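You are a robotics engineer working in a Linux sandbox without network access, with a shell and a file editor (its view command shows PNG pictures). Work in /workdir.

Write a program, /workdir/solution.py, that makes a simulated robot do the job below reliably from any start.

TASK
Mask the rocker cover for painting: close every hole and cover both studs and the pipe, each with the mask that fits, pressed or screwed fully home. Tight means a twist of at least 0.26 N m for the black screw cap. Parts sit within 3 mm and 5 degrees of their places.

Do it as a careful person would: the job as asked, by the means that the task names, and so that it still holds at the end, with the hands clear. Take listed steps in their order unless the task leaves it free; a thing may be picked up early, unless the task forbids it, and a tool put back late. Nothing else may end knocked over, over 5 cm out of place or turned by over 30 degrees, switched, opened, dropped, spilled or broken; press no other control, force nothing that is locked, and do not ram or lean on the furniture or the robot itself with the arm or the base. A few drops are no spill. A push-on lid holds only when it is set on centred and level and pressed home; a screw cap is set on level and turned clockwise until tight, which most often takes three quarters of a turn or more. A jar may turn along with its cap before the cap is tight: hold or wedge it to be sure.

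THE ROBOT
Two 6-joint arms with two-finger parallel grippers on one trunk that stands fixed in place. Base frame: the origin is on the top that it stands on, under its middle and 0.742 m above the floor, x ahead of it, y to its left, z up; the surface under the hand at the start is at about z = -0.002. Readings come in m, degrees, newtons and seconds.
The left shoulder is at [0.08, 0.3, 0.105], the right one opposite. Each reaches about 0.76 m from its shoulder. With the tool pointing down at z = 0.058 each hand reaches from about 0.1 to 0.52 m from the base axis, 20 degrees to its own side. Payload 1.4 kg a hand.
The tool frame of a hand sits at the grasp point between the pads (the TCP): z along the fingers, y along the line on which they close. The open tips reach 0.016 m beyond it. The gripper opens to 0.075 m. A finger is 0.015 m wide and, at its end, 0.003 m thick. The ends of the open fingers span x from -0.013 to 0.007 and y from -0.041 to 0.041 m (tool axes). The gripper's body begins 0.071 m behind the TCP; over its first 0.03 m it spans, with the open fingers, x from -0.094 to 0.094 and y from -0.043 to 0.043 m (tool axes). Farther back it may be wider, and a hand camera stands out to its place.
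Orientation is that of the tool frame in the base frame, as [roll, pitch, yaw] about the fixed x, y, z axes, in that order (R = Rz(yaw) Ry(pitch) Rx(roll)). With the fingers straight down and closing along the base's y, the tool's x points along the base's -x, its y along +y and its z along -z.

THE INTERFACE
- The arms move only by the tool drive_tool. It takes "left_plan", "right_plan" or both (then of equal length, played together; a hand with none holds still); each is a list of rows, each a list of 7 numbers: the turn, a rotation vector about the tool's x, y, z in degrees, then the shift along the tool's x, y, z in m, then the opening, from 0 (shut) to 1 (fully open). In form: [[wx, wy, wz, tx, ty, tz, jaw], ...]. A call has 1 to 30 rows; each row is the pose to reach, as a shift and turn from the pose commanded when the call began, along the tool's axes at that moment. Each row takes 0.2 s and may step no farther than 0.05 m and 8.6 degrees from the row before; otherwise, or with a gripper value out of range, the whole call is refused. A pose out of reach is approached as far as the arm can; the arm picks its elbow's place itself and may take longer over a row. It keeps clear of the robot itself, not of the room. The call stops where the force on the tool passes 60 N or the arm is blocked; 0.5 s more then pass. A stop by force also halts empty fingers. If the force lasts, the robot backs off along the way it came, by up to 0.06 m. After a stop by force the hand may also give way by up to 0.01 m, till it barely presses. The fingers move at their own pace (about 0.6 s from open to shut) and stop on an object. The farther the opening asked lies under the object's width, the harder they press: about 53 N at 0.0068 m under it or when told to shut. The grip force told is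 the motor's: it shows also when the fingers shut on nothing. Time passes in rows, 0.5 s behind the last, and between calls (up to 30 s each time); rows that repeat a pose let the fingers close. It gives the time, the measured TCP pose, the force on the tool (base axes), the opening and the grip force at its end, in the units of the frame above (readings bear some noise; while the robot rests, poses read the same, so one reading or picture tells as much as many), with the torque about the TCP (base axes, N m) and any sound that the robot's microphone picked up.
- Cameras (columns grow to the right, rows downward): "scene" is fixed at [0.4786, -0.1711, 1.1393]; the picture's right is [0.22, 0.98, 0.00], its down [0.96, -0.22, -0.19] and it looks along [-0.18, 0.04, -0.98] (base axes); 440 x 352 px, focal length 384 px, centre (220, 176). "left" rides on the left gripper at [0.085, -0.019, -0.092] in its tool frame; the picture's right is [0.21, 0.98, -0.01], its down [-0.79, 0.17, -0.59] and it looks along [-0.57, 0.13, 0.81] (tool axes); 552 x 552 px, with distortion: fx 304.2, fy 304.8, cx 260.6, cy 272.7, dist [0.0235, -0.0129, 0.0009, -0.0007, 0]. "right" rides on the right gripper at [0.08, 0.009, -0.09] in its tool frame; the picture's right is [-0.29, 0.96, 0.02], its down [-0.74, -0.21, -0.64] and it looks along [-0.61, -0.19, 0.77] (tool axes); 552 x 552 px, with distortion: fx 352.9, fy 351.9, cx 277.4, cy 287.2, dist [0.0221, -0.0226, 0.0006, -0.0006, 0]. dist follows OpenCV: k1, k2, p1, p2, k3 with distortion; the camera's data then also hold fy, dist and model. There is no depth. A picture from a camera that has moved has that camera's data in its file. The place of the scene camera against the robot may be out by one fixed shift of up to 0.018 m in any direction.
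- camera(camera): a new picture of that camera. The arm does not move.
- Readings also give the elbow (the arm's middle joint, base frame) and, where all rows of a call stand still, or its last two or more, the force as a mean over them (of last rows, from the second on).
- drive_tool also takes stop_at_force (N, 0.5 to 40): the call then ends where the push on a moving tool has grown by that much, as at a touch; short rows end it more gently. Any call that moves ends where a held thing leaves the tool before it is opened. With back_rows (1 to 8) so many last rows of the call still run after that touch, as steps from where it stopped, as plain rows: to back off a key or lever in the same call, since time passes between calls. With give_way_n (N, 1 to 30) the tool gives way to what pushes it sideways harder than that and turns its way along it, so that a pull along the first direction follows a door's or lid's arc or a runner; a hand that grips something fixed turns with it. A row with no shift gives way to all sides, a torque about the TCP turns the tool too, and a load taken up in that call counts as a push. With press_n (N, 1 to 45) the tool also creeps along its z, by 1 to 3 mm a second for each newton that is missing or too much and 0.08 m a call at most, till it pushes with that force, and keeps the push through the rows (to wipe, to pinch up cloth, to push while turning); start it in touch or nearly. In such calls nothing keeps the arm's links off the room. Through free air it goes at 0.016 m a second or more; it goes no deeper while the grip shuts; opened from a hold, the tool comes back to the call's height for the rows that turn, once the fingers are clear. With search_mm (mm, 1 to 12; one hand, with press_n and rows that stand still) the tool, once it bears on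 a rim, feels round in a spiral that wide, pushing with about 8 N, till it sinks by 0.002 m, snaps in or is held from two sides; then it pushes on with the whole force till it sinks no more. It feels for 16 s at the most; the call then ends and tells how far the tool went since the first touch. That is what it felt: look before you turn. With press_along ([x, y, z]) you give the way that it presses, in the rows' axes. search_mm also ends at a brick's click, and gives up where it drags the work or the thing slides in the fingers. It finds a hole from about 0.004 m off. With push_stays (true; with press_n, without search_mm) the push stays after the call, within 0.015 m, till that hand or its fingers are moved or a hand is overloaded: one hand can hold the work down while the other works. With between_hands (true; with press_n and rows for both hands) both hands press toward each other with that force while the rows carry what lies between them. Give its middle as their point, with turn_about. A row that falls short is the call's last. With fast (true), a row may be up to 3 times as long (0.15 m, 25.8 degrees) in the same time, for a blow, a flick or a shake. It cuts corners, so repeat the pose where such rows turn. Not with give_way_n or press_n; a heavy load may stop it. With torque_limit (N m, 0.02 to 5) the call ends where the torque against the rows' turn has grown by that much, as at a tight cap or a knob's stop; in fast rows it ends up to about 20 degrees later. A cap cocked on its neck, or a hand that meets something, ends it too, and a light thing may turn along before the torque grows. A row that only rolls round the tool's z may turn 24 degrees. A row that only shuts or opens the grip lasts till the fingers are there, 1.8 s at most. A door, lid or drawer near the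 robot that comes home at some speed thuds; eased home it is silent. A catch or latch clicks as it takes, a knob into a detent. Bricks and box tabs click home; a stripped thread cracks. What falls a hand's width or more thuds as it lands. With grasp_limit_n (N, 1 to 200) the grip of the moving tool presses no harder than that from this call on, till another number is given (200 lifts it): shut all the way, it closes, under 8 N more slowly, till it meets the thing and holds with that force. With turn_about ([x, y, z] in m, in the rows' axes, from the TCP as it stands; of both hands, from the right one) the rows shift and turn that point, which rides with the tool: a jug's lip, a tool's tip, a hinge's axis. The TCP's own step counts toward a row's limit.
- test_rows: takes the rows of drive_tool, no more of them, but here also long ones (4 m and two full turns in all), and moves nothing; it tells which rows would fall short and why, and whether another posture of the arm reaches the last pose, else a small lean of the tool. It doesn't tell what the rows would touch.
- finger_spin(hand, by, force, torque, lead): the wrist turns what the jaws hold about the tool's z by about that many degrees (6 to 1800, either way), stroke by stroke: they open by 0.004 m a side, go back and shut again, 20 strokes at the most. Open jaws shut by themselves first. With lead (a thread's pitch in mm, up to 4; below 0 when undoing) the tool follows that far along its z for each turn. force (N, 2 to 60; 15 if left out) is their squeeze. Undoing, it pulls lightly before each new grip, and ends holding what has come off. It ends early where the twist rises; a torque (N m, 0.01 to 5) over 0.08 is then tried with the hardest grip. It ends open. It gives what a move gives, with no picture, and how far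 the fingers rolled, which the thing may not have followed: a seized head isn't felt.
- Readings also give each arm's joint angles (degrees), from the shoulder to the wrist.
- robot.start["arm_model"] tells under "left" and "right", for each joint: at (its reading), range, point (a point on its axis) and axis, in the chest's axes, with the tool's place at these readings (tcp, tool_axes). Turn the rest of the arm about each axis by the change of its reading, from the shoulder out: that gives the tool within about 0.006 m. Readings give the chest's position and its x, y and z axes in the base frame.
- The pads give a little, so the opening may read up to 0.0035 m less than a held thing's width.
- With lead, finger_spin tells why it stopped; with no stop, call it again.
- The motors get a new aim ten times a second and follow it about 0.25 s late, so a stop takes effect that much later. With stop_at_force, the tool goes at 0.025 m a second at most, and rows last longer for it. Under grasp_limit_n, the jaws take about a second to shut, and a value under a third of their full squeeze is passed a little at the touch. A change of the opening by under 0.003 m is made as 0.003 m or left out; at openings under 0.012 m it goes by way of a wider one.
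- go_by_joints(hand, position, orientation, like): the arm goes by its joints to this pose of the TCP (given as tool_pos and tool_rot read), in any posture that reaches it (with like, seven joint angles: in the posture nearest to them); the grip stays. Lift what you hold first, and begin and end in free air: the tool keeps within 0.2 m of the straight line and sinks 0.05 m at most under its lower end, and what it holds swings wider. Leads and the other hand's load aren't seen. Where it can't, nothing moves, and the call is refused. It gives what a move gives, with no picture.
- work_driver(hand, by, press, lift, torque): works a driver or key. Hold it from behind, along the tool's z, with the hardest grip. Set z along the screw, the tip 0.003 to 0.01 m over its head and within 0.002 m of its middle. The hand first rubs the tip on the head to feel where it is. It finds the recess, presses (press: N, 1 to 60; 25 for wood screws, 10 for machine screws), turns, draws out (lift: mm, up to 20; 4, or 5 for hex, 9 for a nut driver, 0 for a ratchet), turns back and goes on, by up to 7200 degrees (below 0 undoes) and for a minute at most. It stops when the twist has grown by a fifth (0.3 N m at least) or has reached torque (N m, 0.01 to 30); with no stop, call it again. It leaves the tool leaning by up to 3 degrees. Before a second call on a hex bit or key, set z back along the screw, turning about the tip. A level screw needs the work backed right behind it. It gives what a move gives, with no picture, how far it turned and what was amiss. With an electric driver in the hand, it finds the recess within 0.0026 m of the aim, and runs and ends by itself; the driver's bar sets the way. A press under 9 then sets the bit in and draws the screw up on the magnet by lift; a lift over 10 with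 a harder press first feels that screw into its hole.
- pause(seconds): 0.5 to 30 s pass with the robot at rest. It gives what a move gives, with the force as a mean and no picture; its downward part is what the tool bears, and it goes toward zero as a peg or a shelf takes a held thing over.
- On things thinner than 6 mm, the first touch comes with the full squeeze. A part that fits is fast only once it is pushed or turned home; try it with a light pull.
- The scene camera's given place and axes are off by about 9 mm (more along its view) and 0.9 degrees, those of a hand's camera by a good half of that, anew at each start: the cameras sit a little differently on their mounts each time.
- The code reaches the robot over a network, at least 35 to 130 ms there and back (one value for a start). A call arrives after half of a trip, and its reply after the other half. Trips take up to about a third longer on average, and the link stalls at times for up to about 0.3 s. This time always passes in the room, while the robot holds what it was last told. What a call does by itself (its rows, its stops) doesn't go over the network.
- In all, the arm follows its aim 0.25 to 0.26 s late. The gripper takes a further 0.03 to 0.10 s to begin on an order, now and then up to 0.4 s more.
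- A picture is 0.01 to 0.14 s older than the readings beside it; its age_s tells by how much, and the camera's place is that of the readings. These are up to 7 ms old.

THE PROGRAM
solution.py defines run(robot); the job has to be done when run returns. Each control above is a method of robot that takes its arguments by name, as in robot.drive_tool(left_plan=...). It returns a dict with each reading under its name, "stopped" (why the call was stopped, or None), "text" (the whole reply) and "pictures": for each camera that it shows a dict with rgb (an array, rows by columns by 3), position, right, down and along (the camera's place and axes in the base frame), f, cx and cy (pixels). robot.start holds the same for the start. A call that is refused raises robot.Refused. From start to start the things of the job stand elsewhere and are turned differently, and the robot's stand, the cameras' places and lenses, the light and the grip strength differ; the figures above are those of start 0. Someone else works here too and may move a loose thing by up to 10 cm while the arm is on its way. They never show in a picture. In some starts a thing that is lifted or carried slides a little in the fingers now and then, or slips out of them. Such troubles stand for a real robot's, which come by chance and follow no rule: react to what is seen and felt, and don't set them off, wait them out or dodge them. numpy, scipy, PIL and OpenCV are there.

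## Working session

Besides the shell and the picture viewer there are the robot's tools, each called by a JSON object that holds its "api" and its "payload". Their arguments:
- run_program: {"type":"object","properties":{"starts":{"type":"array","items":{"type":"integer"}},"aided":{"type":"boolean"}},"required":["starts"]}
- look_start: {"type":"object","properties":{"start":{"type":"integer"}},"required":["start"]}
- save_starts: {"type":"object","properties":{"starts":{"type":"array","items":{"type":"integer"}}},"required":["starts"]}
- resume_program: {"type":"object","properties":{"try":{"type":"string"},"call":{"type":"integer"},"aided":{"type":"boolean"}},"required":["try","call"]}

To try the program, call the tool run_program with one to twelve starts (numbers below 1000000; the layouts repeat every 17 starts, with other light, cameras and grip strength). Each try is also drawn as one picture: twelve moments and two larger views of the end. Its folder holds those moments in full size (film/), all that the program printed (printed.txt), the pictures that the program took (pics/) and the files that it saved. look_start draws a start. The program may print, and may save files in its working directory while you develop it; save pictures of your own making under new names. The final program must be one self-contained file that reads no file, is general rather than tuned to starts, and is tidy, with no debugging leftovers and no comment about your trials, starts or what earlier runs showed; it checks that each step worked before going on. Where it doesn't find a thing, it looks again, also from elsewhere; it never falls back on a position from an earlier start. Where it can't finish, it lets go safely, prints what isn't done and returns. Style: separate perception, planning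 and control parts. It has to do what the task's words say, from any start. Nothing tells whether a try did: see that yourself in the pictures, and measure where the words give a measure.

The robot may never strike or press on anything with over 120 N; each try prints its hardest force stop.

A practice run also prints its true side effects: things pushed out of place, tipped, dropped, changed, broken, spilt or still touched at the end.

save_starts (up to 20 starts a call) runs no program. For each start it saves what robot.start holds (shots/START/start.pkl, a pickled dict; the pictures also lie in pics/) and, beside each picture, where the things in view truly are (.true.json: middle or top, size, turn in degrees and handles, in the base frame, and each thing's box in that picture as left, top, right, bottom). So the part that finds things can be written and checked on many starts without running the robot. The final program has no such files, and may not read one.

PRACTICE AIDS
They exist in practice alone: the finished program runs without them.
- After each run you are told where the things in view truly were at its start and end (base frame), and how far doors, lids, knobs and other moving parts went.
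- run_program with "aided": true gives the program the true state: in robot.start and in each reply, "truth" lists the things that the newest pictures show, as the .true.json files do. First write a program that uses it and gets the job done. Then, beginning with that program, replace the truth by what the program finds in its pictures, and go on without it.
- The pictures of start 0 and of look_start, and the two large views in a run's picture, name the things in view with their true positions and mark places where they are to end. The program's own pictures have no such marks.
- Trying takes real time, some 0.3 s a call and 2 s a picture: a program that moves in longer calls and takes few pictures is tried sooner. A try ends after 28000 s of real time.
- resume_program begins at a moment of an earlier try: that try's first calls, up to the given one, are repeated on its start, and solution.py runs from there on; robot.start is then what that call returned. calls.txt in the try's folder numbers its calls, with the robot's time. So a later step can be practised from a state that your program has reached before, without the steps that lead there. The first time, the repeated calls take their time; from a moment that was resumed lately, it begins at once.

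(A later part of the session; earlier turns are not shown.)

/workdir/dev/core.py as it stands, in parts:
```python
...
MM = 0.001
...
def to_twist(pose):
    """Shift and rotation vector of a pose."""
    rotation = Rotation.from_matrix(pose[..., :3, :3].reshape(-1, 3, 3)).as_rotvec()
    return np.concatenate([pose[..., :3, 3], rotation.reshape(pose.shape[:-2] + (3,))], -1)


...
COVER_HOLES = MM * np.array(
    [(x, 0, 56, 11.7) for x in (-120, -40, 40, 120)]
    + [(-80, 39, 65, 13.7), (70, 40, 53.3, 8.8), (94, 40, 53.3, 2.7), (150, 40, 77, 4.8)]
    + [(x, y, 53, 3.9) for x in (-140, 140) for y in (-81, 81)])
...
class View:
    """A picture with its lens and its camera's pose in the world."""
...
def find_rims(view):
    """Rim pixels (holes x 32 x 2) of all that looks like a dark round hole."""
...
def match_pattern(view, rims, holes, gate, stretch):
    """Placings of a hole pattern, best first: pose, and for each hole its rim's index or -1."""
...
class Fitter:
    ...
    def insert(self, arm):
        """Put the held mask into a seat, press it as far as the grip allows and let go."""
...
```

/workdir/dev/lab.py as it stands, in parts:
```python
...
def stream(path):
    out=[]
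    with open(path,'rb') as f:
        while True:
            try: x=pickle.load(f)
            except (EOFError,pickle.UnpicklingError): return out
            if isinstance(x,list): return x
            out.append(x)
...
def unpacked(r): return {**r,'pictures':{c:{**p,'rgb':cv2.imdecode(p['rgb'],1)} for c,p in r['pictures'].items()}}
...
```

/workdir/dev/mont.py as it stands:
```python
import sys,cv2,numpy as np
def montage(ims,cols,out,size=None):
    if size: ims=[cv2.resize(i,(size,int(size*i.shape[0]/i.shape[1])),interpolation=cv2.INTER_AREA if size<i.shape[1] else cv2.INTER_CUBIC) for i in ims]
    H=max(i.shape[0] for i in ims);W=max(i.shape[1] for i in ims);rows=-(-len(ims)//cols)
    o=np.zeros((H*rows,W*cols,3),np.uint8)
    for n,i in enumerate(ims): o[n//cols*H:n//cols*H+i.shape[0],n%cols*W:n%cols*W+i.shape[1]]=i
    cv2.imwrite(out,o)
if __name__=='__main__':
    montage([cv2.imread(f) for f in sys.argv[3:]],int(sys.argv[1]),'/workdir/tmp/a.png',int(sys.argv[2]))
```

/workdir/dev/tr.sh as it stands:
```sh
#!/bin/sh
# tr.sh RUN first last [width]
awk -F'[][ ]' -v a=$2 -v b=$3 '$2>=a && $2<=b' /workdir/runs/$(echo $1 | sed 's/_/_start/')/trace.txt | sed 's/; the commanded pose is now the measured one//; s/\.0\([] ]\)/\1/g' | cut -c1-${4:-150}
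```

View /workdir/tmp/a.png

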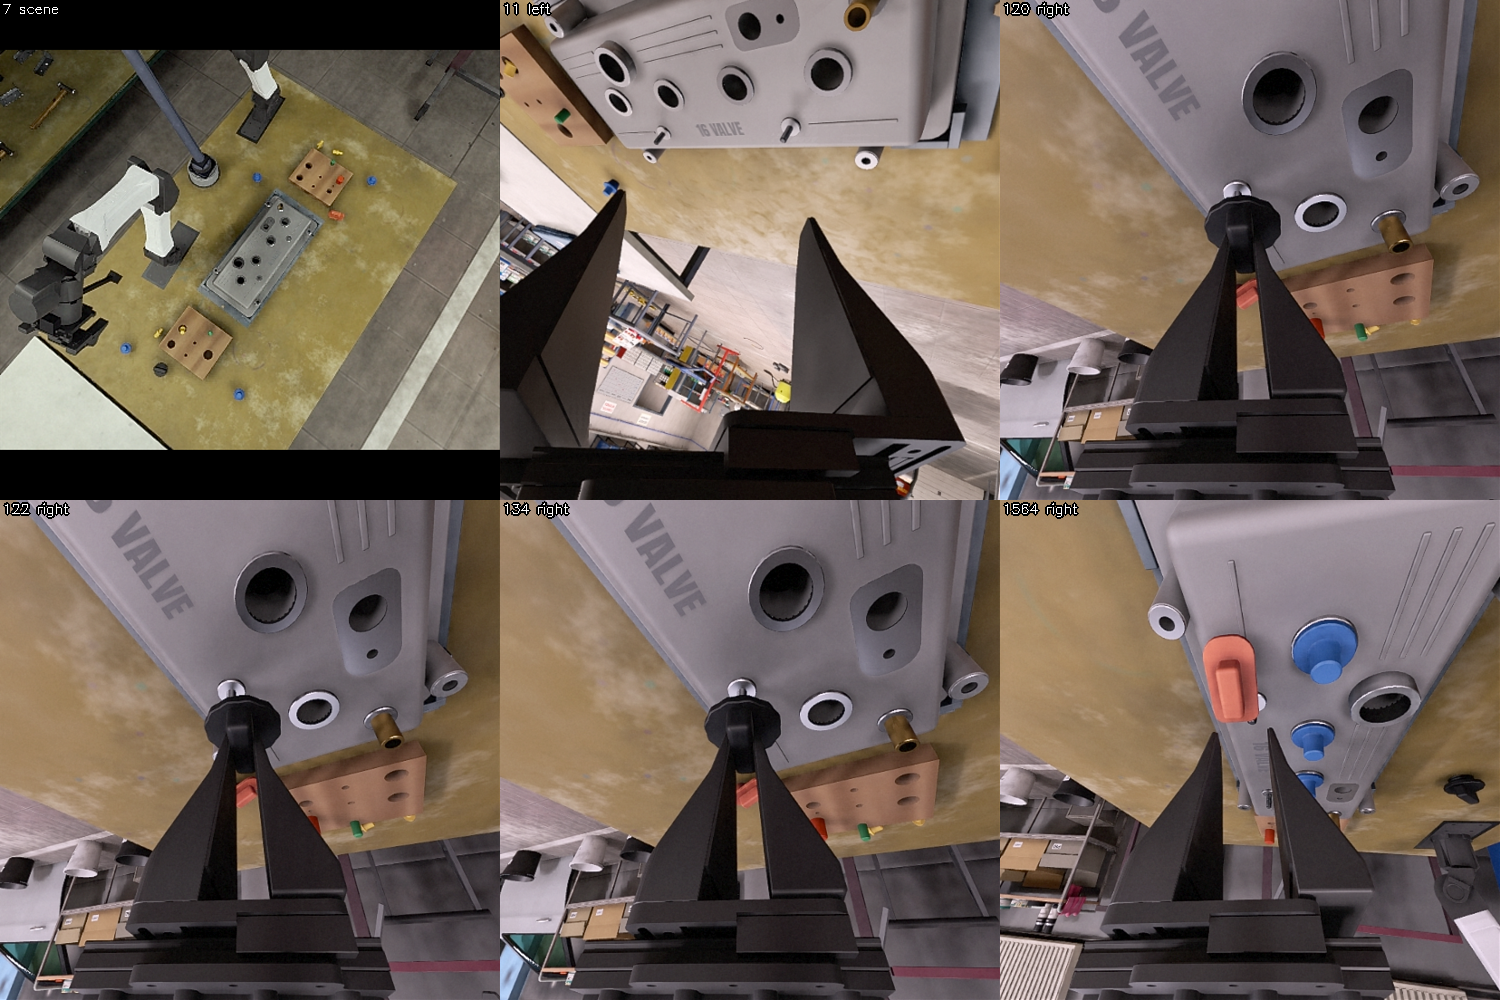

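```bash
cd /workdir && cat src/55_job.py
```

```text
class Handler:
    """Picks masks up, passes them from hand to hand and sets them down."""

    def __init__(self, cell, planner):
        self.cell, self.bench, self.planner = cell, cell.bench, planner
        self.tries, self.losses = 0, collections.Counter()

    def examine(self, arm, mask):
        """Fit the mask's pose to a new picture and to the last one of it. With each try, less is asked of the fit."""
        fit = self.bench.refit(mask, self.cell.look(arm))
        if self.bench.is_fitted(mask):
            self.bench.masks.remove(mask)
            raise Setback("that one is fitted already")
        if min(fit.overlap, fit.merit - 0.25) < max(0.85 - 0.1 * mask.failures, 0.55):
            mask.oddness += max(2.2 - 2 * fit.overlap, 0.5)
            mask.pose = None
            raise Setback("there is no such mask where it seemed to be")
        if not self.bench.open_seats(mask.kind, self.bench.masks):
            raise Setback("it is not needed")

    def see_held(self, arm, is_pushed=False):
        """How the mask sits in the fingers by a new picture, or as before if that is unclear.

        A soft cap may give too little to be felt; it counts as held while it is seen there."""
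        view = self.cell.look(arm, past_other_hand=True)
        view.slack = 0.05 * MM
        fit = fit_held(arm.load, view, arm.tool, arm.held, arm.opening, is_pushed)
        if not arm.is_gripping and (arm.load.plug or fit.overlap < 0.6):
            self.note_loss(arm)
            raise Setback("it has slipped out of the fingers")
        return inverse(arm.tool) @ fit.pose if fit.overlap > 0.6 else arm.held

    def note_loss(self, arm):
        """Open the empty fingers, and look where their mask has gone."""
        self.losses[arm.load] += 1
        point = arm.place_of(PAD_MIDDLE)
        point[2] = self.bench.floor_under(point)
        self.bench.masks.append(Mask(arm.load, point + 10 * MM * UP, point[2], 40 * MM, 0.0))
        arm.release()
        self.cell.get_clear(arm)
        self.cell.look(arm)
        self.cell.look_over_scene()

    def close_on(self, arm, kind, pose, grasp):
        """From in front of a mask, move the fingers round it, again if one of them catches, and grip.

        Soft caps are gripped lightly, and a little tighter once they have slipped."""
        tool, start = pose @ grasp.pose, arm.q
        pad = apply(tool, PAD_MIDDLE[None])[0]
        arm.jaw = grasp.opening
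        for _ in range(2):
            arm.reach(tool @ shift(z=-18 * MM))
            arm.trim(PAD_MIDDLE, pad, tool[:3, 2], 2 * MM)
            arm.reach(tool, 2 * MM)
            if norm(arm.place_of(PAD_MIDDLE) - pad) < 6 * MM:
                break
        arm.trim(PAD_MIDDLE, pad, tool[:3, 2], 1 * MM)
        held = inverse(arm.tool) @ pose
        miss = apply(inverse(arm.tool), pad[None])[0] - PAD_MIDDLE
        is_held = arm.grip(grasp.width, 0.0 if kind.plug else max(0.72 - 0.06 * self.losses[kind], 0.6))
        trace("grip", miss / MM, grasp.width / MM, arm.opening / MM, arm.reading("gripper_force"))  # DEV
        if not is_held:
            arm.barred.append(start)
            arm.set_jaw(max(grasp.opening, arm.opening + FINGER_GAP))
            arm.reach(tool @ shift(z=-APPROACH))
            raise Setback("the fingers did not close on it as planned")
        arm.load, arm.held, arm.part = kind, shift(y=-miss[1]) @ held, grasp.part

    @staticmethod
    def lift(arm, is_on_cover):
        """Lift a gripped mask. One on the cover gets a light pull first, lest the cover come along."""
        start = arm.tool
        if is_on_cover:
            arm.rise(18 * MM)
            if arm.reading("contact_force")[2] < -8 and (arm.tool - start)[2, 3] < 10 * MM:
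                arm.reach(start)
                arm.release()
                raise Setback("it holds fast to the cover")
        arm.reach(arm.raised(start, 45 * MM))

    def pick(self, mask):
        """Take a mask. If it is hemmed in, the hand may brush past things, and more so after some tries."""
        cell, brush = self.cell, (4 if mask.failures < 3 else 10) * MM
        mask.patches, self.tries = [], mask.failures
        self.examine(cell.go_viewing(mask.point, (0.16, 0.26), (38, 65), (mask,)), mask)
        for _ in range(4):
            planned = mask.settled
            _, arm, grasp = self.planner.pick(mask.kind, planned, (mask,), brush)
            if arm is None:
                raise Setback("no way to grip it")
            trace("plan", arm.hand, grasp.cost, grasp.part, grasp.opening / MM, grasp.pitch / DEG, (arm.model.joints(planned @ grasp.pose) / DEG).astype(int))  # DEV
            cell.approach(arm, planned @ grasp.pose @ shift(z=-APPROACH), planned @ grasp.pose, grasp.opening)
            self.examine(arm, mask)
            pose = nearest_alike(mask.kind, mask.pose, planned)
            change = to_twist(inverse(planned @ grasp.pose) @ pose @ grasp.pose)
            in_reach = joint_room(arm.joints(pose @ grasp.pose @ shift(z=np.array([0, -18 * MM])))).min() > 0.5 * DEG
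            if norm(change[:3]) < 8 * MM and norm(change[3:]) < 8 * DEG and in_reach:
                self.close_on(arm, mask.kind, pose, grasp)
                self.bench.masks.remove(mask)
                self.lift(arm, mask.floor > 40 * MM)
                return
        raise Setback("its pose stays unclear")

    def hand_over(self, giver, pose, grasp):
        """Offer the held mask at a pose, and take it with the other hand."""
        cell, kind = self.cell, giver.load
        taker = cell.other(giver)
        cell.go(giver, giver.model.joints(pose @ inverse(giver.held)))
        taker.jaw = 55 * MM
        cell.approach(taker, pose @ grasp.pose @ shift(z=-APPROACH), pose @ grasp.pose)
        trace("handover", pose[:3, 3] / MM, (giver.q / DEG).astype(int), (taker.q / DEG).astype(int), grasp.pitch / DEG)  # DEV
        giver.held = self.see_held(giver)
        expected = giver.tool @ giver.held
        view = cell.look(taker, past_other_hand=True)
        view.slack = 0.05 * MM
        near_side = int(apply(inverse(giver.tool), view.eye[None])[0, 1] > 0)
        view.hide([apply(giver.tool, solid) for solid in gripper_solids(giver.opening)[near_side:-1:2]], 1)
        doubt = 2 * MM + (reading_doubt(giver.q) + reading_doubt(taker.q)) / 2
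        patch = Patch(view, kind, apply(expected, kind.middle[None])[0], 3 * doubt)
        shape, spread = held_shape(kind, giver.held, giver.opening), pose_spread(doubt / MM, 1.5)
        fit = fit_pose(shape, [patch], expected, near_to(expected, expected @ shift(*kind.middle), spread))
        trace("offered", kind, shape, fit, [patch], (fit.pose - expected)[:3, 3] / MM)  # DEV
        if fit.overlap < 0.4 or angle_between(fit.pose[:3, 2], pose[:3, 2]) > 15 * DEG:
            raise Setback("it is not offered as planned")
        wider = replace(grasp, opening=grasp.opening + FINGER_GAP)
        self.close_on(taker, kind, nearest_alike(kind, fit.pose, pose), wider)
        giver.release()
        giver.reach(giver.tool @ shift(z=-APPROACH))
        taker.reach(taker.tool @ shift(z=-20 * MM))

    def set_down(self, arm):
        tool, kind = self.planner.resting_place(arm), arm.load
        self.cell.approach(arm, shift(z=APPROACH) @ tool, tool)
        arm.reach(shift(z=6 * MM) @ tool)
        arm.lower(np.zeros(3), tool[2, 3] - 5 * MM)
        point = apply(arm.tool @ arm.held, kind.middle[None])[0]
        self.bench.masks.append(Mask(kind, point, 0.0, 8 * MM, 0.0, failures=self.tries))
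        trace("set down", kind.name, self.bench.masks[-1].point / MM)  # DEV
        arm.relax()
        arm.release()
        arm.rise(APPROACH)


class Fitter:
    """Puts held masks into their seats and makes them fast."""

    # Where to try for the seat, along and across the tool's x; the camera tells the first less well.
    SEARCH = MM * np.array([(0, 0), (0, 0), (1, 0), (-1, 0), (0, 1), (0, -1), (2, 0), (-2, 0),
                            (1.2, 1), (-1.2, -1), (1.2, -1), (-1.2, 1), (3, 0), (-3, 0)])
    # Pushes as force and sideways wiggle, in newtons.
    STRAIGHT_PUSHES = [(force, 0) for force in (13, 20, 27, 34, 41, PRESS_FORCE, PRESS_FORCE)]
    PLUG_PUSHES = [(6, 3), (12, 4), *STRAIGHT_PUSHES[1:], (20, 7), (27, 9), (34, 9), *STRAIGHT_PUSHES[-3:]]
    CAP_PUSHES = [(4, 2), (4, 2)]
    TIGHT_TORQUE = 0.45

    def __init__(self, cell, planner, handler):
        self.cell, self.planner, self.handler = cell, planner, handler

    def bring_over(self, arm):
        """Carry the mask over a seat, and again if it has slipped on the way."""
        for _ in range(3):
            seat, home = self.planner.seat(arm)
            if home is None:
                break
            before, tool = arm.held, home @ inverse(arm.held)
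            self.cell.approach(arm, shift(z=seat.kind.depth + HOVER) @ tool, tool)
            arm.held = self.handler.see_held(arm)
            if angle_between(before[:3, 2], arm.held[:3, 2]) < 4 * DEG:
                return seat, home
        raise Setback("it can't be brought over a seat")

    def try_entry(self, arm, seat, home, nudge):
        """Set the mask's end down on its seat; returns how far it sinks in."""
        kind = seat.kind
        tip, tool = apply(arm.held, kind.tip[None])[0], home @ inverse(arm.held)
        target = apply(seat.mouth, kind.tip[None])[0] + nudge @ unit(tool[:3, :2].T * [1, 1, 0])
        arm.reach(shift(z=kind.depth + 6 * MM) @ tool)
        arm.trim(tip, target, jacobian(arm.q, tip)[:3, 1], 0.5 * MM)
        arm.lower(tip, target[2] - 11 * MM)
        held = self.handler.see_held(arm, is_pushed=True)
        arm.held = arm.held if kind.is_screwed else held
        trace("entry", seat, arm, nudge / MM)  # DEV
        return self.depth_in(arm, seat)

    @staticmethod
    def depth_in(arm, seat):
        return seat.point[2] - apply(arm.tool @ arm.held, seat.kind.tip[None])[0, 2]

    def insert(self, arm):
        """Put the held mask into a seat, press it as far as the grip allows and let go."""
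        seat, home = self.bring_over(arm)
        seat.spin += to_twist(inverse(seat.home) @ home)[5]
        seat.failures += 1
        arm.heard = ""
        try:
            (self.set_on if seat.kind.is_screwed else self.feel_in)(arm, seat, home)
        except Setback:
            if not arm.has_snapped:
                raise
        seat.is_taken, seat.seen = True, home
        arm.relax()
        with self.listening(arm, seat):
            arm.release()
            arm.rise(APPROACH)
        self.inspect(arm, seat)

    @staticmethod
    @contextlib.contextmanager
    def listening(arm, seat):
        """However the steps within end, the sounds tell whether the seat's mask is fast."""
        try:
            yield
        finally:
            seat.is_fast = arm.has_snapped

    def set_on(self, arm, seat, home):
        """A screw cap sinks only a little into its neck, so it is first set on the rim to gauge its height."""
        axis, rim = arm.held[:3, 2], np.inf
        for nudge in np.r_[[(0, 4 * MM)], self.SEARCH]:
            depth = self.try_entry(arm, seat, home, nudge)
            if depth > rim + 2.3 * MM:
                return
            rim = min(rim, depth)
            self.draw_back(arm, 5 * MM, axis)
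        raise Setback("it does not find its seat")

    def feel_in(self, arm, seat, home):
        """Try one place after another until the mask sinks in."""
        axis, enough = arm.held[:3, 2], (3.0 if seat.kind.plug else 6.5) * MM
        for nudge in self.SEARCH:
            depth = self.try_entry(arm, seat, home, nudge)
            if not arm.has_snapped and depth < enough:
                self.settle_depth(arm, depth)
                enough = 2.5 * MM
            elif self.push_in(arm, seat, home):
                return
            self.draw_back(arm, max(depth, 0) + 4 * MM, axis)
        raise Setback("it does not find its seat")

    def draw_back(self, arm, height, axis):
        """Lift the mask off its seat, and see that it still has this axis in the fingers."""
        arm.rise(height)
        held = self.handler.see_held(arm)
        if angle_between(axis, held[:3, 2]) > 10 * DEG:
            arm.held = held
            raise Setback("it has turned in the fingers")

    @staticmethod
    def settle_depth(arm, depth):
        """The mask rests on the rim: that tells how far from the camera it is."""
        sight = (arm.tool @ arm.held @ shift(*arm.load.middle) - arm.tool @ arm.model.mount())[:3, 3]
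        error = sight * (depth - 0.5 * MM) / min(sight[2], -0.5 * norm(sight))
        arm.held = shift(*error @ arm.tool[:3, :3]) @ arm.held

    def push_in(self, arm, seat, home):
        """Push a mask on that seems to have entered; returns whether it has."""
        kind = seat.kind
        tool, tip = home @ inverse(arm.held), apply(arm.held, kind.tip[None])[0]
        self.press(arm, tool, tip, self.PLUG_PUSHES if kind.plug else self.CAP_PUSHES)
        if arm.has_snapped:
            return True
        arm.held = self.handler.see_held(arm, is_pushed=True)
        return self.depth_in(arm, seat) > 0.35 * kind.depth

    @staticmethod
    def press(arm, tool, point, pushes):
        """Give these pushes, each with a wiggle that frees caught edges, until the mask snaps home."""
        with contextlib.suppress(Stopped):
            for force, wiggle in itertools.takewhile(lambda _: not arm.has_snapped, pushes):
                q = arm.joints(shift(z=arm.tool[2, 3] - tool[2, 3]) @ tool)
                force = min(force, press_limit(q, point))
                aims = [press_aim(q, point, force, way, 0.1 * way[0]) for way in circle(wiggle, 4) if wiggle]
                arm.command([*aims, press_aim(q, point, force)], 0.6, rest=1)
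                trace("press", force, (arm.tool - tool)[2, 3] / MM, arm.heard)  # DEV
        arm.command([arm.joints(shift(z=arm.tool[2, 3] - tool[2, 3]) @ tool)], 0.6)

    def inspect(self, arm, seat):
        """Look how a mask sits in its seat. One that is fast is never taken out again."""
        view = self.cell.look(arm)
        fit = fit_seated(seat.kind, view, seat.home)
        seat.seen = fit.pose
        if seat.kind.is_screwed and seat.height > 3 * MM:
            seat.is_fast = False
        if not seat.is_fast and (fit.overlap < 0.55 or seat.tilt > (8 if seat.kind.plug else 12) * DEG):
            self.cell.bench.unseat(seat)
            self.cell.bench.note_masks(view)
            raise Setback("it does not sit straight in its seat")

    def confirm(self, seat):
        """Look at a seat from afar. If its mask shows from neither of two places, the seat counts as empty again."""
        for elevations in ((45, 70), (70, 88)):
            view = self.cell.look(self.cell.go_viewing(seat.head, (0.18, 0.28), elevations))
            if fit_seated(seat.kind, view, seat.home).overlap > 0.4:
                return
        seat.is_taken = seat.is_fast = False
        raise Setback("it is no longer in its seat")

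    def make_fast(self, seat):
        arm = self.screw(seat) if seat.kind.is_screwed else self.press_from_above(seat)
        arm.jaw = 50 * MM
        arm.rise(APPROACH)
        self.inspect(arm, seat)

    def press_from_above(self, seat):
        cell = self.cell
        options = [(*pressing(cell.space(arm, (seat,), alone=True), seat, arm.q), arm) for arm in cell.arms]
        _, tool, touch, arm = min(options, key=lambda option: option[0])
        if tool is None:
            raise Setback("no way to press it")
        arm.jaw, arm.heard = 0.0, ""
        cell.approach(arm, shift(z=seat.kind.depth + HOVER) @ tool, tool)
        self.inspect(arm, seat)
        top = apply(tool, touch[None])[0]
        with self.listening(arm, seat):
            arm.reach(shift(z=seat.height + 6 * MM) @ tool)
            arm.trim(touch, top + seat.height * UP, jacobian(arm.q, touch)[:3, 1], 0.8 * MM)
            arm.lower(touch, top[2] - 4 * MM)
            self.press(arm, shift(*(arm.place_of(touch) - top)[:2]) @ tool, touch, self.STRAIGHT_PUSHES)
            arm.rise(8 * MM)
        return arm

    def screw(self, seat):
        """Turn the cap clockwise, stroke by stroke, until the twist has grown well beyond tight."""
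        cell, torques, turned = self.cell, [0.05], 0.0
        arm = max(cell.arms, key=lambda arm: screwing(cell.space(arm, (seat,), alone=True), seat)[2])
        arm.width = seat.kind.holds[0].widths[0][1]
        while not seat.is_fast:
            tool, stroke, _ = screwing(cell.space(arm, (seat,), alone=True), seat)
            if stroke == 0 or turned > 7 * np.pi:
                raise Setback("it can't be turned tight")
            arm.jaw = arm.width + 3 * FINGER_GAP
            cell.approach(arm, arm.raised(tool, 30 * MM), tool)
            self.inspect(arm, seat)
            tool = shift(z=np.clip(seat.height, 0, 7 * MM) + 1 * MM) @ tool
            self.grip_bar(arm, tool)
            turned += self.turn_cap(arm, seat, tool, stroke, torques)
            arm.relax()
            arm.release()
            arm.rise(22 * MM)
        return arm

    def turn_cap(self, arm, seat, tool, stroke, torques):
        """One stroke, in steps that shorten as the twist grows over that of the free cap; returns its angle."""
        axis, spin = apply(inverse(tool), seat.point[None])[0], seat.spin
        angle, step = 0.0, 3 * DEG
        while angle < stroke and not seat.is_fast:
            angle = min(angle + step, stroke)
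            goal = turned_about(shift(z=arm.tool[2, 3] - tool[2, 3]) @ tool, seat.point, -angle * UP)
            arm.command([press_aim(arm.joints(goal), axis, 6.0)], rest=0)
            seat.spin = spin - angle + to_twist(arm.tool @ inverse(goal))[5]
            torque = arm.reading("wrist_torque")[2]
            twist = torque - max(np.median(torques), 0)
            torques.append(min(torque, 0.3))
            trace("screw", angle / DEG, torque, arm.heard) if twist > 0.06 or angle == stroke else 0  # DEV
            seat.is_fast = twist > self.TIGHT_TORQUE
            step = 3 * DEG if twist > 0.1 else min(2 * step, (7.5 if seat.height < 2.5 * MM else 15) * DEG)
        return angle

    @staticmethod
    def grip_bar(arm, tool):
        for lift in (0.0, 3 * MM):
            arm.reach(shift(z=lift) @ tool, 2.5 * MM)
            arm.trim(PAD_MIDDLE, apply(tool, PAD_MIDDLE[None])[0], UP, 1.5 * MM)
            if arm.grip(arm.width):
                return
            arm.release()
        raise Setback("the fingers did not close on its bar")


# ======================================================================================
# The job
# ======================================================================================

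class Job:
    """Takes the masks one by one, and gets over setbacks by looking again and planning anew."""

    def __init__(self, cell):
        self.cell, self.bench = cell, cell.bench
        self.planner = Planner(cell)
        self.handler = Handler(cell, self.planner)
        self.fitter = Fitter(cell, self.planner, self.handler)

    def attempt(self, name, step, *arguments):
        """Run a step, planning anew where a way is barred. After a setback, bring the hands into free air."""
        for plans_left in reversed(range(10)):
            try:
                step(*arguments)
                return True
            except (Setback, self.cell.robot.Refused) as setback:
                trace("SETBACK", name, setback)  # DEV
                if not (plans_left and isinstance(setback, Barred)):
                    print(f"{name}: {setback}")
                    break
        for arm in self.cell.arms:
            with contextlib.suppress(Setback, self.cell.robot.Refused):
                self.cell.get_clear(arm)
        return False

    def advance(self, arm):
        """Take the held mask one step on its way."""
        arm.held = self.handler.see_held(arm)
        if arm.part in (ENDS, COLLAR):
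            return self.handler.set_down(arm)
        part, pitch = grip_of(arm.load, arm.held)
        if part == TOP and abs(pitch) < SIDEWAYS:
            if self.planner.seat(arm)[1] is not None:
                return self.fitter.insert(arm)
            self.planner.vain_pitches[arm, arm.load].append(pitch)
        elif plan := self.planner.handover(arm):
            return self.handler.hand_over(arm, *plan)
        return self.handler.set_down(arm)

    def deliver(self):
        """Empty the hands: into a seat if it can be done, and else onto the bench."""
        steps = [self.advance] * 6 + [self.handler.set_down] * 6 + [Arm.release] * 2
        while steps and any(arm.load for arm in self.cell.arms):
            arm = next(arm for arm in self.cell.arms if arm.load)
            del steps[:1 if self.attempt(arm.load.name, steps[0], arm) else 2]

    def secure(self, seat):
        """Make a mask fast that has been put in. If it stays high, it is to be taken out again."""
        for _ in range(3):
            if seat.is_taken and not seat.is_fast:
                self.attempt(seat.kind.name, self.fitter.make_fast, seat)
        if seat.is_taken and not seat.is_fast and seat.height > 4 * MM and seat.failures < 4:
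            self.bench.unseat(seat)

    def next_mask(self, patience):
        colours = {seat.kind.colour for seat in self.bench.seats if seat.is_wanted}
        masks = [mask for mask in self.bench.masks
                 if mask.kind.colour in colours and mask.oddness + 0.5 * mask.failures < patience]
        order = self.bench.kinds.index
        return min(masks, key=lambda mask: (order(mask.kind), mask.oddness + mask.failures), default=None)

    def work(self):
        """Fit masks until all seats are taken; the longer the search, the less likely ones are tried."""
        searches, patience = self.cell.searches(), LIKELY
        for _ in range(90):
            wanted = [seat for seat in self.bench.seats if seat.is_wanted]
            if not wanted:
                return
            mask = self.next_mask(patience)
            if mask is None:
                search = next(searches, None)
                if search is None:
                    return
                trace("search", search[1])  # DEV
                self.attempt("search", *search)
                patience += 0.1
                continue
            mask.failures += 1
            trace("next", mask.kind.name, mask.point / MM, mask.oddness, mask.failures)  # DEV
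            self.attempt(mask.kind.name, self.handler.pick, mask)
            self.deliver()
            for seat in wanted:
                self.secure(seat)
            if any(seat.is_taken for seat in wanted):
                searches, patience = self.cell.searches(), LIKELY

    def review(self):
        """See that all fitted masks are still there, and fit those again that are not."""
        taken = [seat for seat in self.bench.seats if seat.is_taken]
        for seat in sorted(taken, key=lambda seat: seat.point[1]):
            self.attempt(seat.kind.name, self.fitter.confirm, seat)
        if not all(seat.is_taken for seat in taken):
            self.work()

    def report(self):
        for seat in self.bench.seats:
            if not seat.is_fast:
                state = "is not fully home" if seat.is_taken else "is not fitted"
                print(f"Not done: the {seat.kind.name} at x = {seat.point[0]:.2f}, y = {seat.point[1]:.2f} {state}.")
        if all(seat.is_fast for seat in self.bench.seats):
            print("All masks are home.")


def run(robot):
    cell = Cell(robot)
    try:
        cell.calibrate()
    except (Setback, robot.Refused) as setback:
        print(f"Not done: no mask is fitted, since {setback}.")
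        return
    job = Job(cell)
    job.attempt("boards", cell.look_at_boards)
    job.work()
    job.review()
    for arm in cell.arms:
        job.attempt("parking", cell.park, arm, 80)
    job.report()
```

```bash
cd /workdir && cat > tmp/t1.py <<'E'
import sys; sys.path.insert(0,'/workdir/dev')
from lab import *
import core
from core import *
L=stream('/workdir/runs/035_start168/log.pkl')
for n in (7,11):
    v=View(list(unpacked(L[n][2])['pictures'].values())[0]); r=find_rims(v)
    print(n,len(r),r.mean(1).round())
    for p,pa in match_pattern(v,r,COVER_HOLES,9*MM,0.2)[:4]: print(p[:3,3].round(3),np.degrees(to_twist(p)[5]).round(),pa)
E
python tmp/t1.py; sh dev/tr.sh 035_165 700 1200 170 | grep -v "held\|press\|entry\|grip \[" | head -70; cat runs/035_start165/printed.txt | tail; cat runs/035_start182/printed.txt | tail
```

```text
7 14 [[150. 259.]
 [183. 268.]
 [263. 112.]
 [211. 203.]
 [289. 124.]
 [271. 102.]
 [254. 165.]
 [251. 150.]
 [141. 281.]
 [210. 187.]
 [238. 167.]
 [225. 184.]
 [228. 200.]
 [ 65. 221.]]
[ 0.3  -0.15  0.  ] -96.0 [ 7 10 11  3 -1 12 -1 -1 -1 -1 -1 -1]
[ 0.3  -0.15  0.  ] 84.0 [ 3 11 10  7 -1 -1 -1 -1 -1 -1 -1 -1]
[ 0.3  -0.15  0.  ] -96.0 [ 7 10 11  3 -1 -1 -1 -1 -1 -1 -1 -1]
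[ 0.3  -0.15  0.  ] -96.0 [ 7 10 11 -1 -1 12 -1 -1 -1 -1 -1 -1]
11 18 [[404. 177.]
 [123.  74.]
 [130. 113.]
 [164. 174.]
 [185. 106.]
 [ 58.  30.]
 [361.  81.]
 [259.  96.]
 [275.  29.]
 [309.  20.]
 [ 71. 144.]
 [394.  19.]
 [457. 498.]
 [485. 544.]
 [ 18.  78.]
 [ 43. 112.]
 [ 29. 115.]
 [ 26. 248.]]
[ 0.32 -0.19  0.  ] 84.0 [ 2  4  7  6  1  8  9 11  3  5 -1 -1]
[ 0.32 -0.19  0.  ] 85.0 [ 2  4  7  6  1  8  9 11 -1  5  0 -1]
[ 0.32 -0.19  0.  ] 85.0 [ 2  4  7  6  1  8  9 11 -1  5 -1 -1]
[ 0.32 -0.19  0.  ] 84.0 [ 2  4  7  6  1  8  9 -1  3  5 -1 -1]
[709 t959] seated #96 yellow tilt 2 ov 0.91/1.34 [0.4 -0.5 -1]
[709 t959] next yellow bung [273.3 -69.2 68.7] 0.5 1
[714 t967] examine #97 yellow [288.4 -21.5 16.2] tilt 102 ov 0.94/1.31 7.49
[714 t967] plan left 9.13 1 15 100 [-58 40 71 71 -28 -57]
[720 t978] examine #98 yellow [292.3 -16.1 8.1] tilt 99 ov 0.90/1.41 0
[720 t978] plan left 42.1 2 42.3 0 [-52 15 112 26 6 38]
[723 t988] SETBACK yellow bung there is no such mask where it seemed to be ['pick', 'examine']
[724 t990] search 80
[730 t1000] next yellow bung [292.3 -16.1 8.1] 0.206 2
[734 t1006] examine #99 yellow [290.5 -23.4 8.3] tilt 91 ov 0.61/0.89 0
[734 t1006] SETBACK yellow bung there is no such mask where it seemed to be ['pick', 'examine']
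[734 t1006] next yellow bung [285.4 2.6 35.6] 0.941 1
[737 t1011] examine #100 yellow [291 -17.8 9.2] tilt 100 ov 0.80/1.03 0
[737 t1011] plan left 21.8 1 15 60 [-66 12 121 29 -15 113]
[741 t1020] examine #101 yellow [291.5 -19 8.7] tilt 101 ov 0.79/1.05 0
[741 t1020] SETBACK yellow bung no way to grip it ['pick']
[742 t1024] next yellow bung [294.5 -10 35.6] 0.582 1
[745 t1027] examine #102 yellow [291.5 -18.3 8.4] tilt 98 ov 0.88/1.43 0
[745 t1027] plan left 29.4 2 42.3 0 [-53 16 109 29 6 38]
[748 t1031] SETBACK yellow bung there is no such mask where it seemed to be ['pick', 'examine']
[748 t1031] search 20
[753 t1039] next yellow bung [291.5 -18.3 8.4] 0.243 2
[756 t1043] examine #103 yellow [292 -19.7 8.8] tilt 98 ov 0.71/0.97 0
[756 t1043] plan left 29.3 2 49.3 0 [-51 15 111 28 9 41]
[760 t1054] SETBACK yellow bung there is no such mask where it seemed to be ['pick', 'examine']
[761 t1057] next yellow bung [285.1 1 35.6] 0.746 1
[764 t1059] examine #104 yellow [289.9 -22 9.8] tilt 93 ov 0.63/0.90 0
[764 t1059] SETBACK yellow bung there is no such mask where it seemed to be ['pick', 'examine']
[764 t1059] search 130
[770 t1073] next yellow bung [289.9 -22 9.8] 0.218 2
[774 t1080] examine #105 yellow [291.7 -18.3 8.8] tilt 101 ov 0.93/1.41 0
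[774 t1080] plan left 25.6 2 42.3 0 [-54 16 109 29 3 38]
[781 t1095] SETBACK yellow bung there is no such mask where it seemed to be ['pick', 'examine']
[781 t1095] search [0.2 -0.2 0]
[785 t1102] search [0.2 -0.4 0]
[788 t1106] search [0.5 -0.2 0]
[793 t1113] next yellow bung [291.7 -18.3 8.8] 0.363 3
[799 t1124] examine #106 yellow [292 -18.2 9] tilt 99 ov 0.79/1.24 0
[799 t1124] plan left 29.3 2 42.3 0 [-53 17 107 31 5 37]
[802 t1130] SETBACK yellow bung there is no such mask where it seemed to be ['pick', 'examine']
[803 t1133] next yellow bung [286.1 -1.7 35.6] 0.578 1
[806 t1135] examine #107 yellow [294.1 -21.4 6] tilt 102 ov 0.70/0.96 0
[806 t1135] SETBACK yellow bung there is no such mask where it seemed to be ['pick', 'examine']
[806 t1135] search [0.1 -0.2 0]
[809 t1141] search [0.5 -0.4 0]
[812 t1146] search [0.1 -0.4 0]
[815 t1150] test row 5: the arm would meet the other arm; short by 0.01 m and 1 degrees; n
[816 t1150] test row 5: the arm would meet the other arm; short by 0.028 m and 2 degrees; 
[817 t1150] test row 6: the arm would meet the other arm; short by 0.018 m and 1 degrees; 
[818 t1150] test row 6: the arm would meet the other arm; short by 0.026 m and 2 degrees; 
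[819 t1150] test row 6: the arm would meet the other arm; short by 0.008 m and 1 degrees; 
[820 t1150] test row 8: the arm would meet the other arm; short by 0.036 m and 4 degrees; 
[821 t1150] test row 7: the arm would meet the other arm; short by 0.013 m and 1 degrees; 
[822 t1150] test row 9: the arm would meet the other arm; short by 0.03 m and 3 degrees; n
[822 t1150] SETBACK search no free way ['look_around', 'go_viewing', 'go', 'travel']
[823 t1150] test row 6: the arm would meet the other arm; short by 0.036 m and 4 degrees; 
[824 t1150] test row 6: the arm would meet the other arm; short by 0.039 m and 3 degrees; 
[825 t1150] test row 7: the arm would meet the other arm; short by 0.036 m and 2 degrees; 
[826 t1150] test row 6: the arm would meet the other arm; short by 0.005 m and 0 degrees; 
[827 t1150] test row 7: the arm would meet the other arm; short by 0.02 m and 1 degrees; n
[828 t1150] test row 7: the arm would meet the other arm; short by 0.03 m and 3 degrees; n
[829 t1150] test row 8: the arm would meet the other arm; short by 0.039 m and 4 degrees; 
[830 t1150] test row 10: the arm would meet the other arm; short by 0.015 m and 1 degrees;
[830 t1150] SETBACK search no free way ['look_around', 'go_viewing', 'go', 'travel']
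[831 t1150] test row 6: the arm would meet the other arm; short by 0.008 m and 1 degrees; 
[832 t1150] test row 5: the arm would meet the other arm; short by 0.004 m and 0 degrees; 
[835 t1154] next yellow bung [294.1 -21.4 6] 1.37 2
[841 t1165] examine #108 yellow [290.4 -17 8.3] tilt 100 ov 0.94/1.41 0
[841 t1165] plan left 31.6 2 42.3 0 [-52 13 115 23 7 39]
[847 t1176] SETBACK yellow bung there is no such mask where it seemed to be ['pick', 'examine']
```

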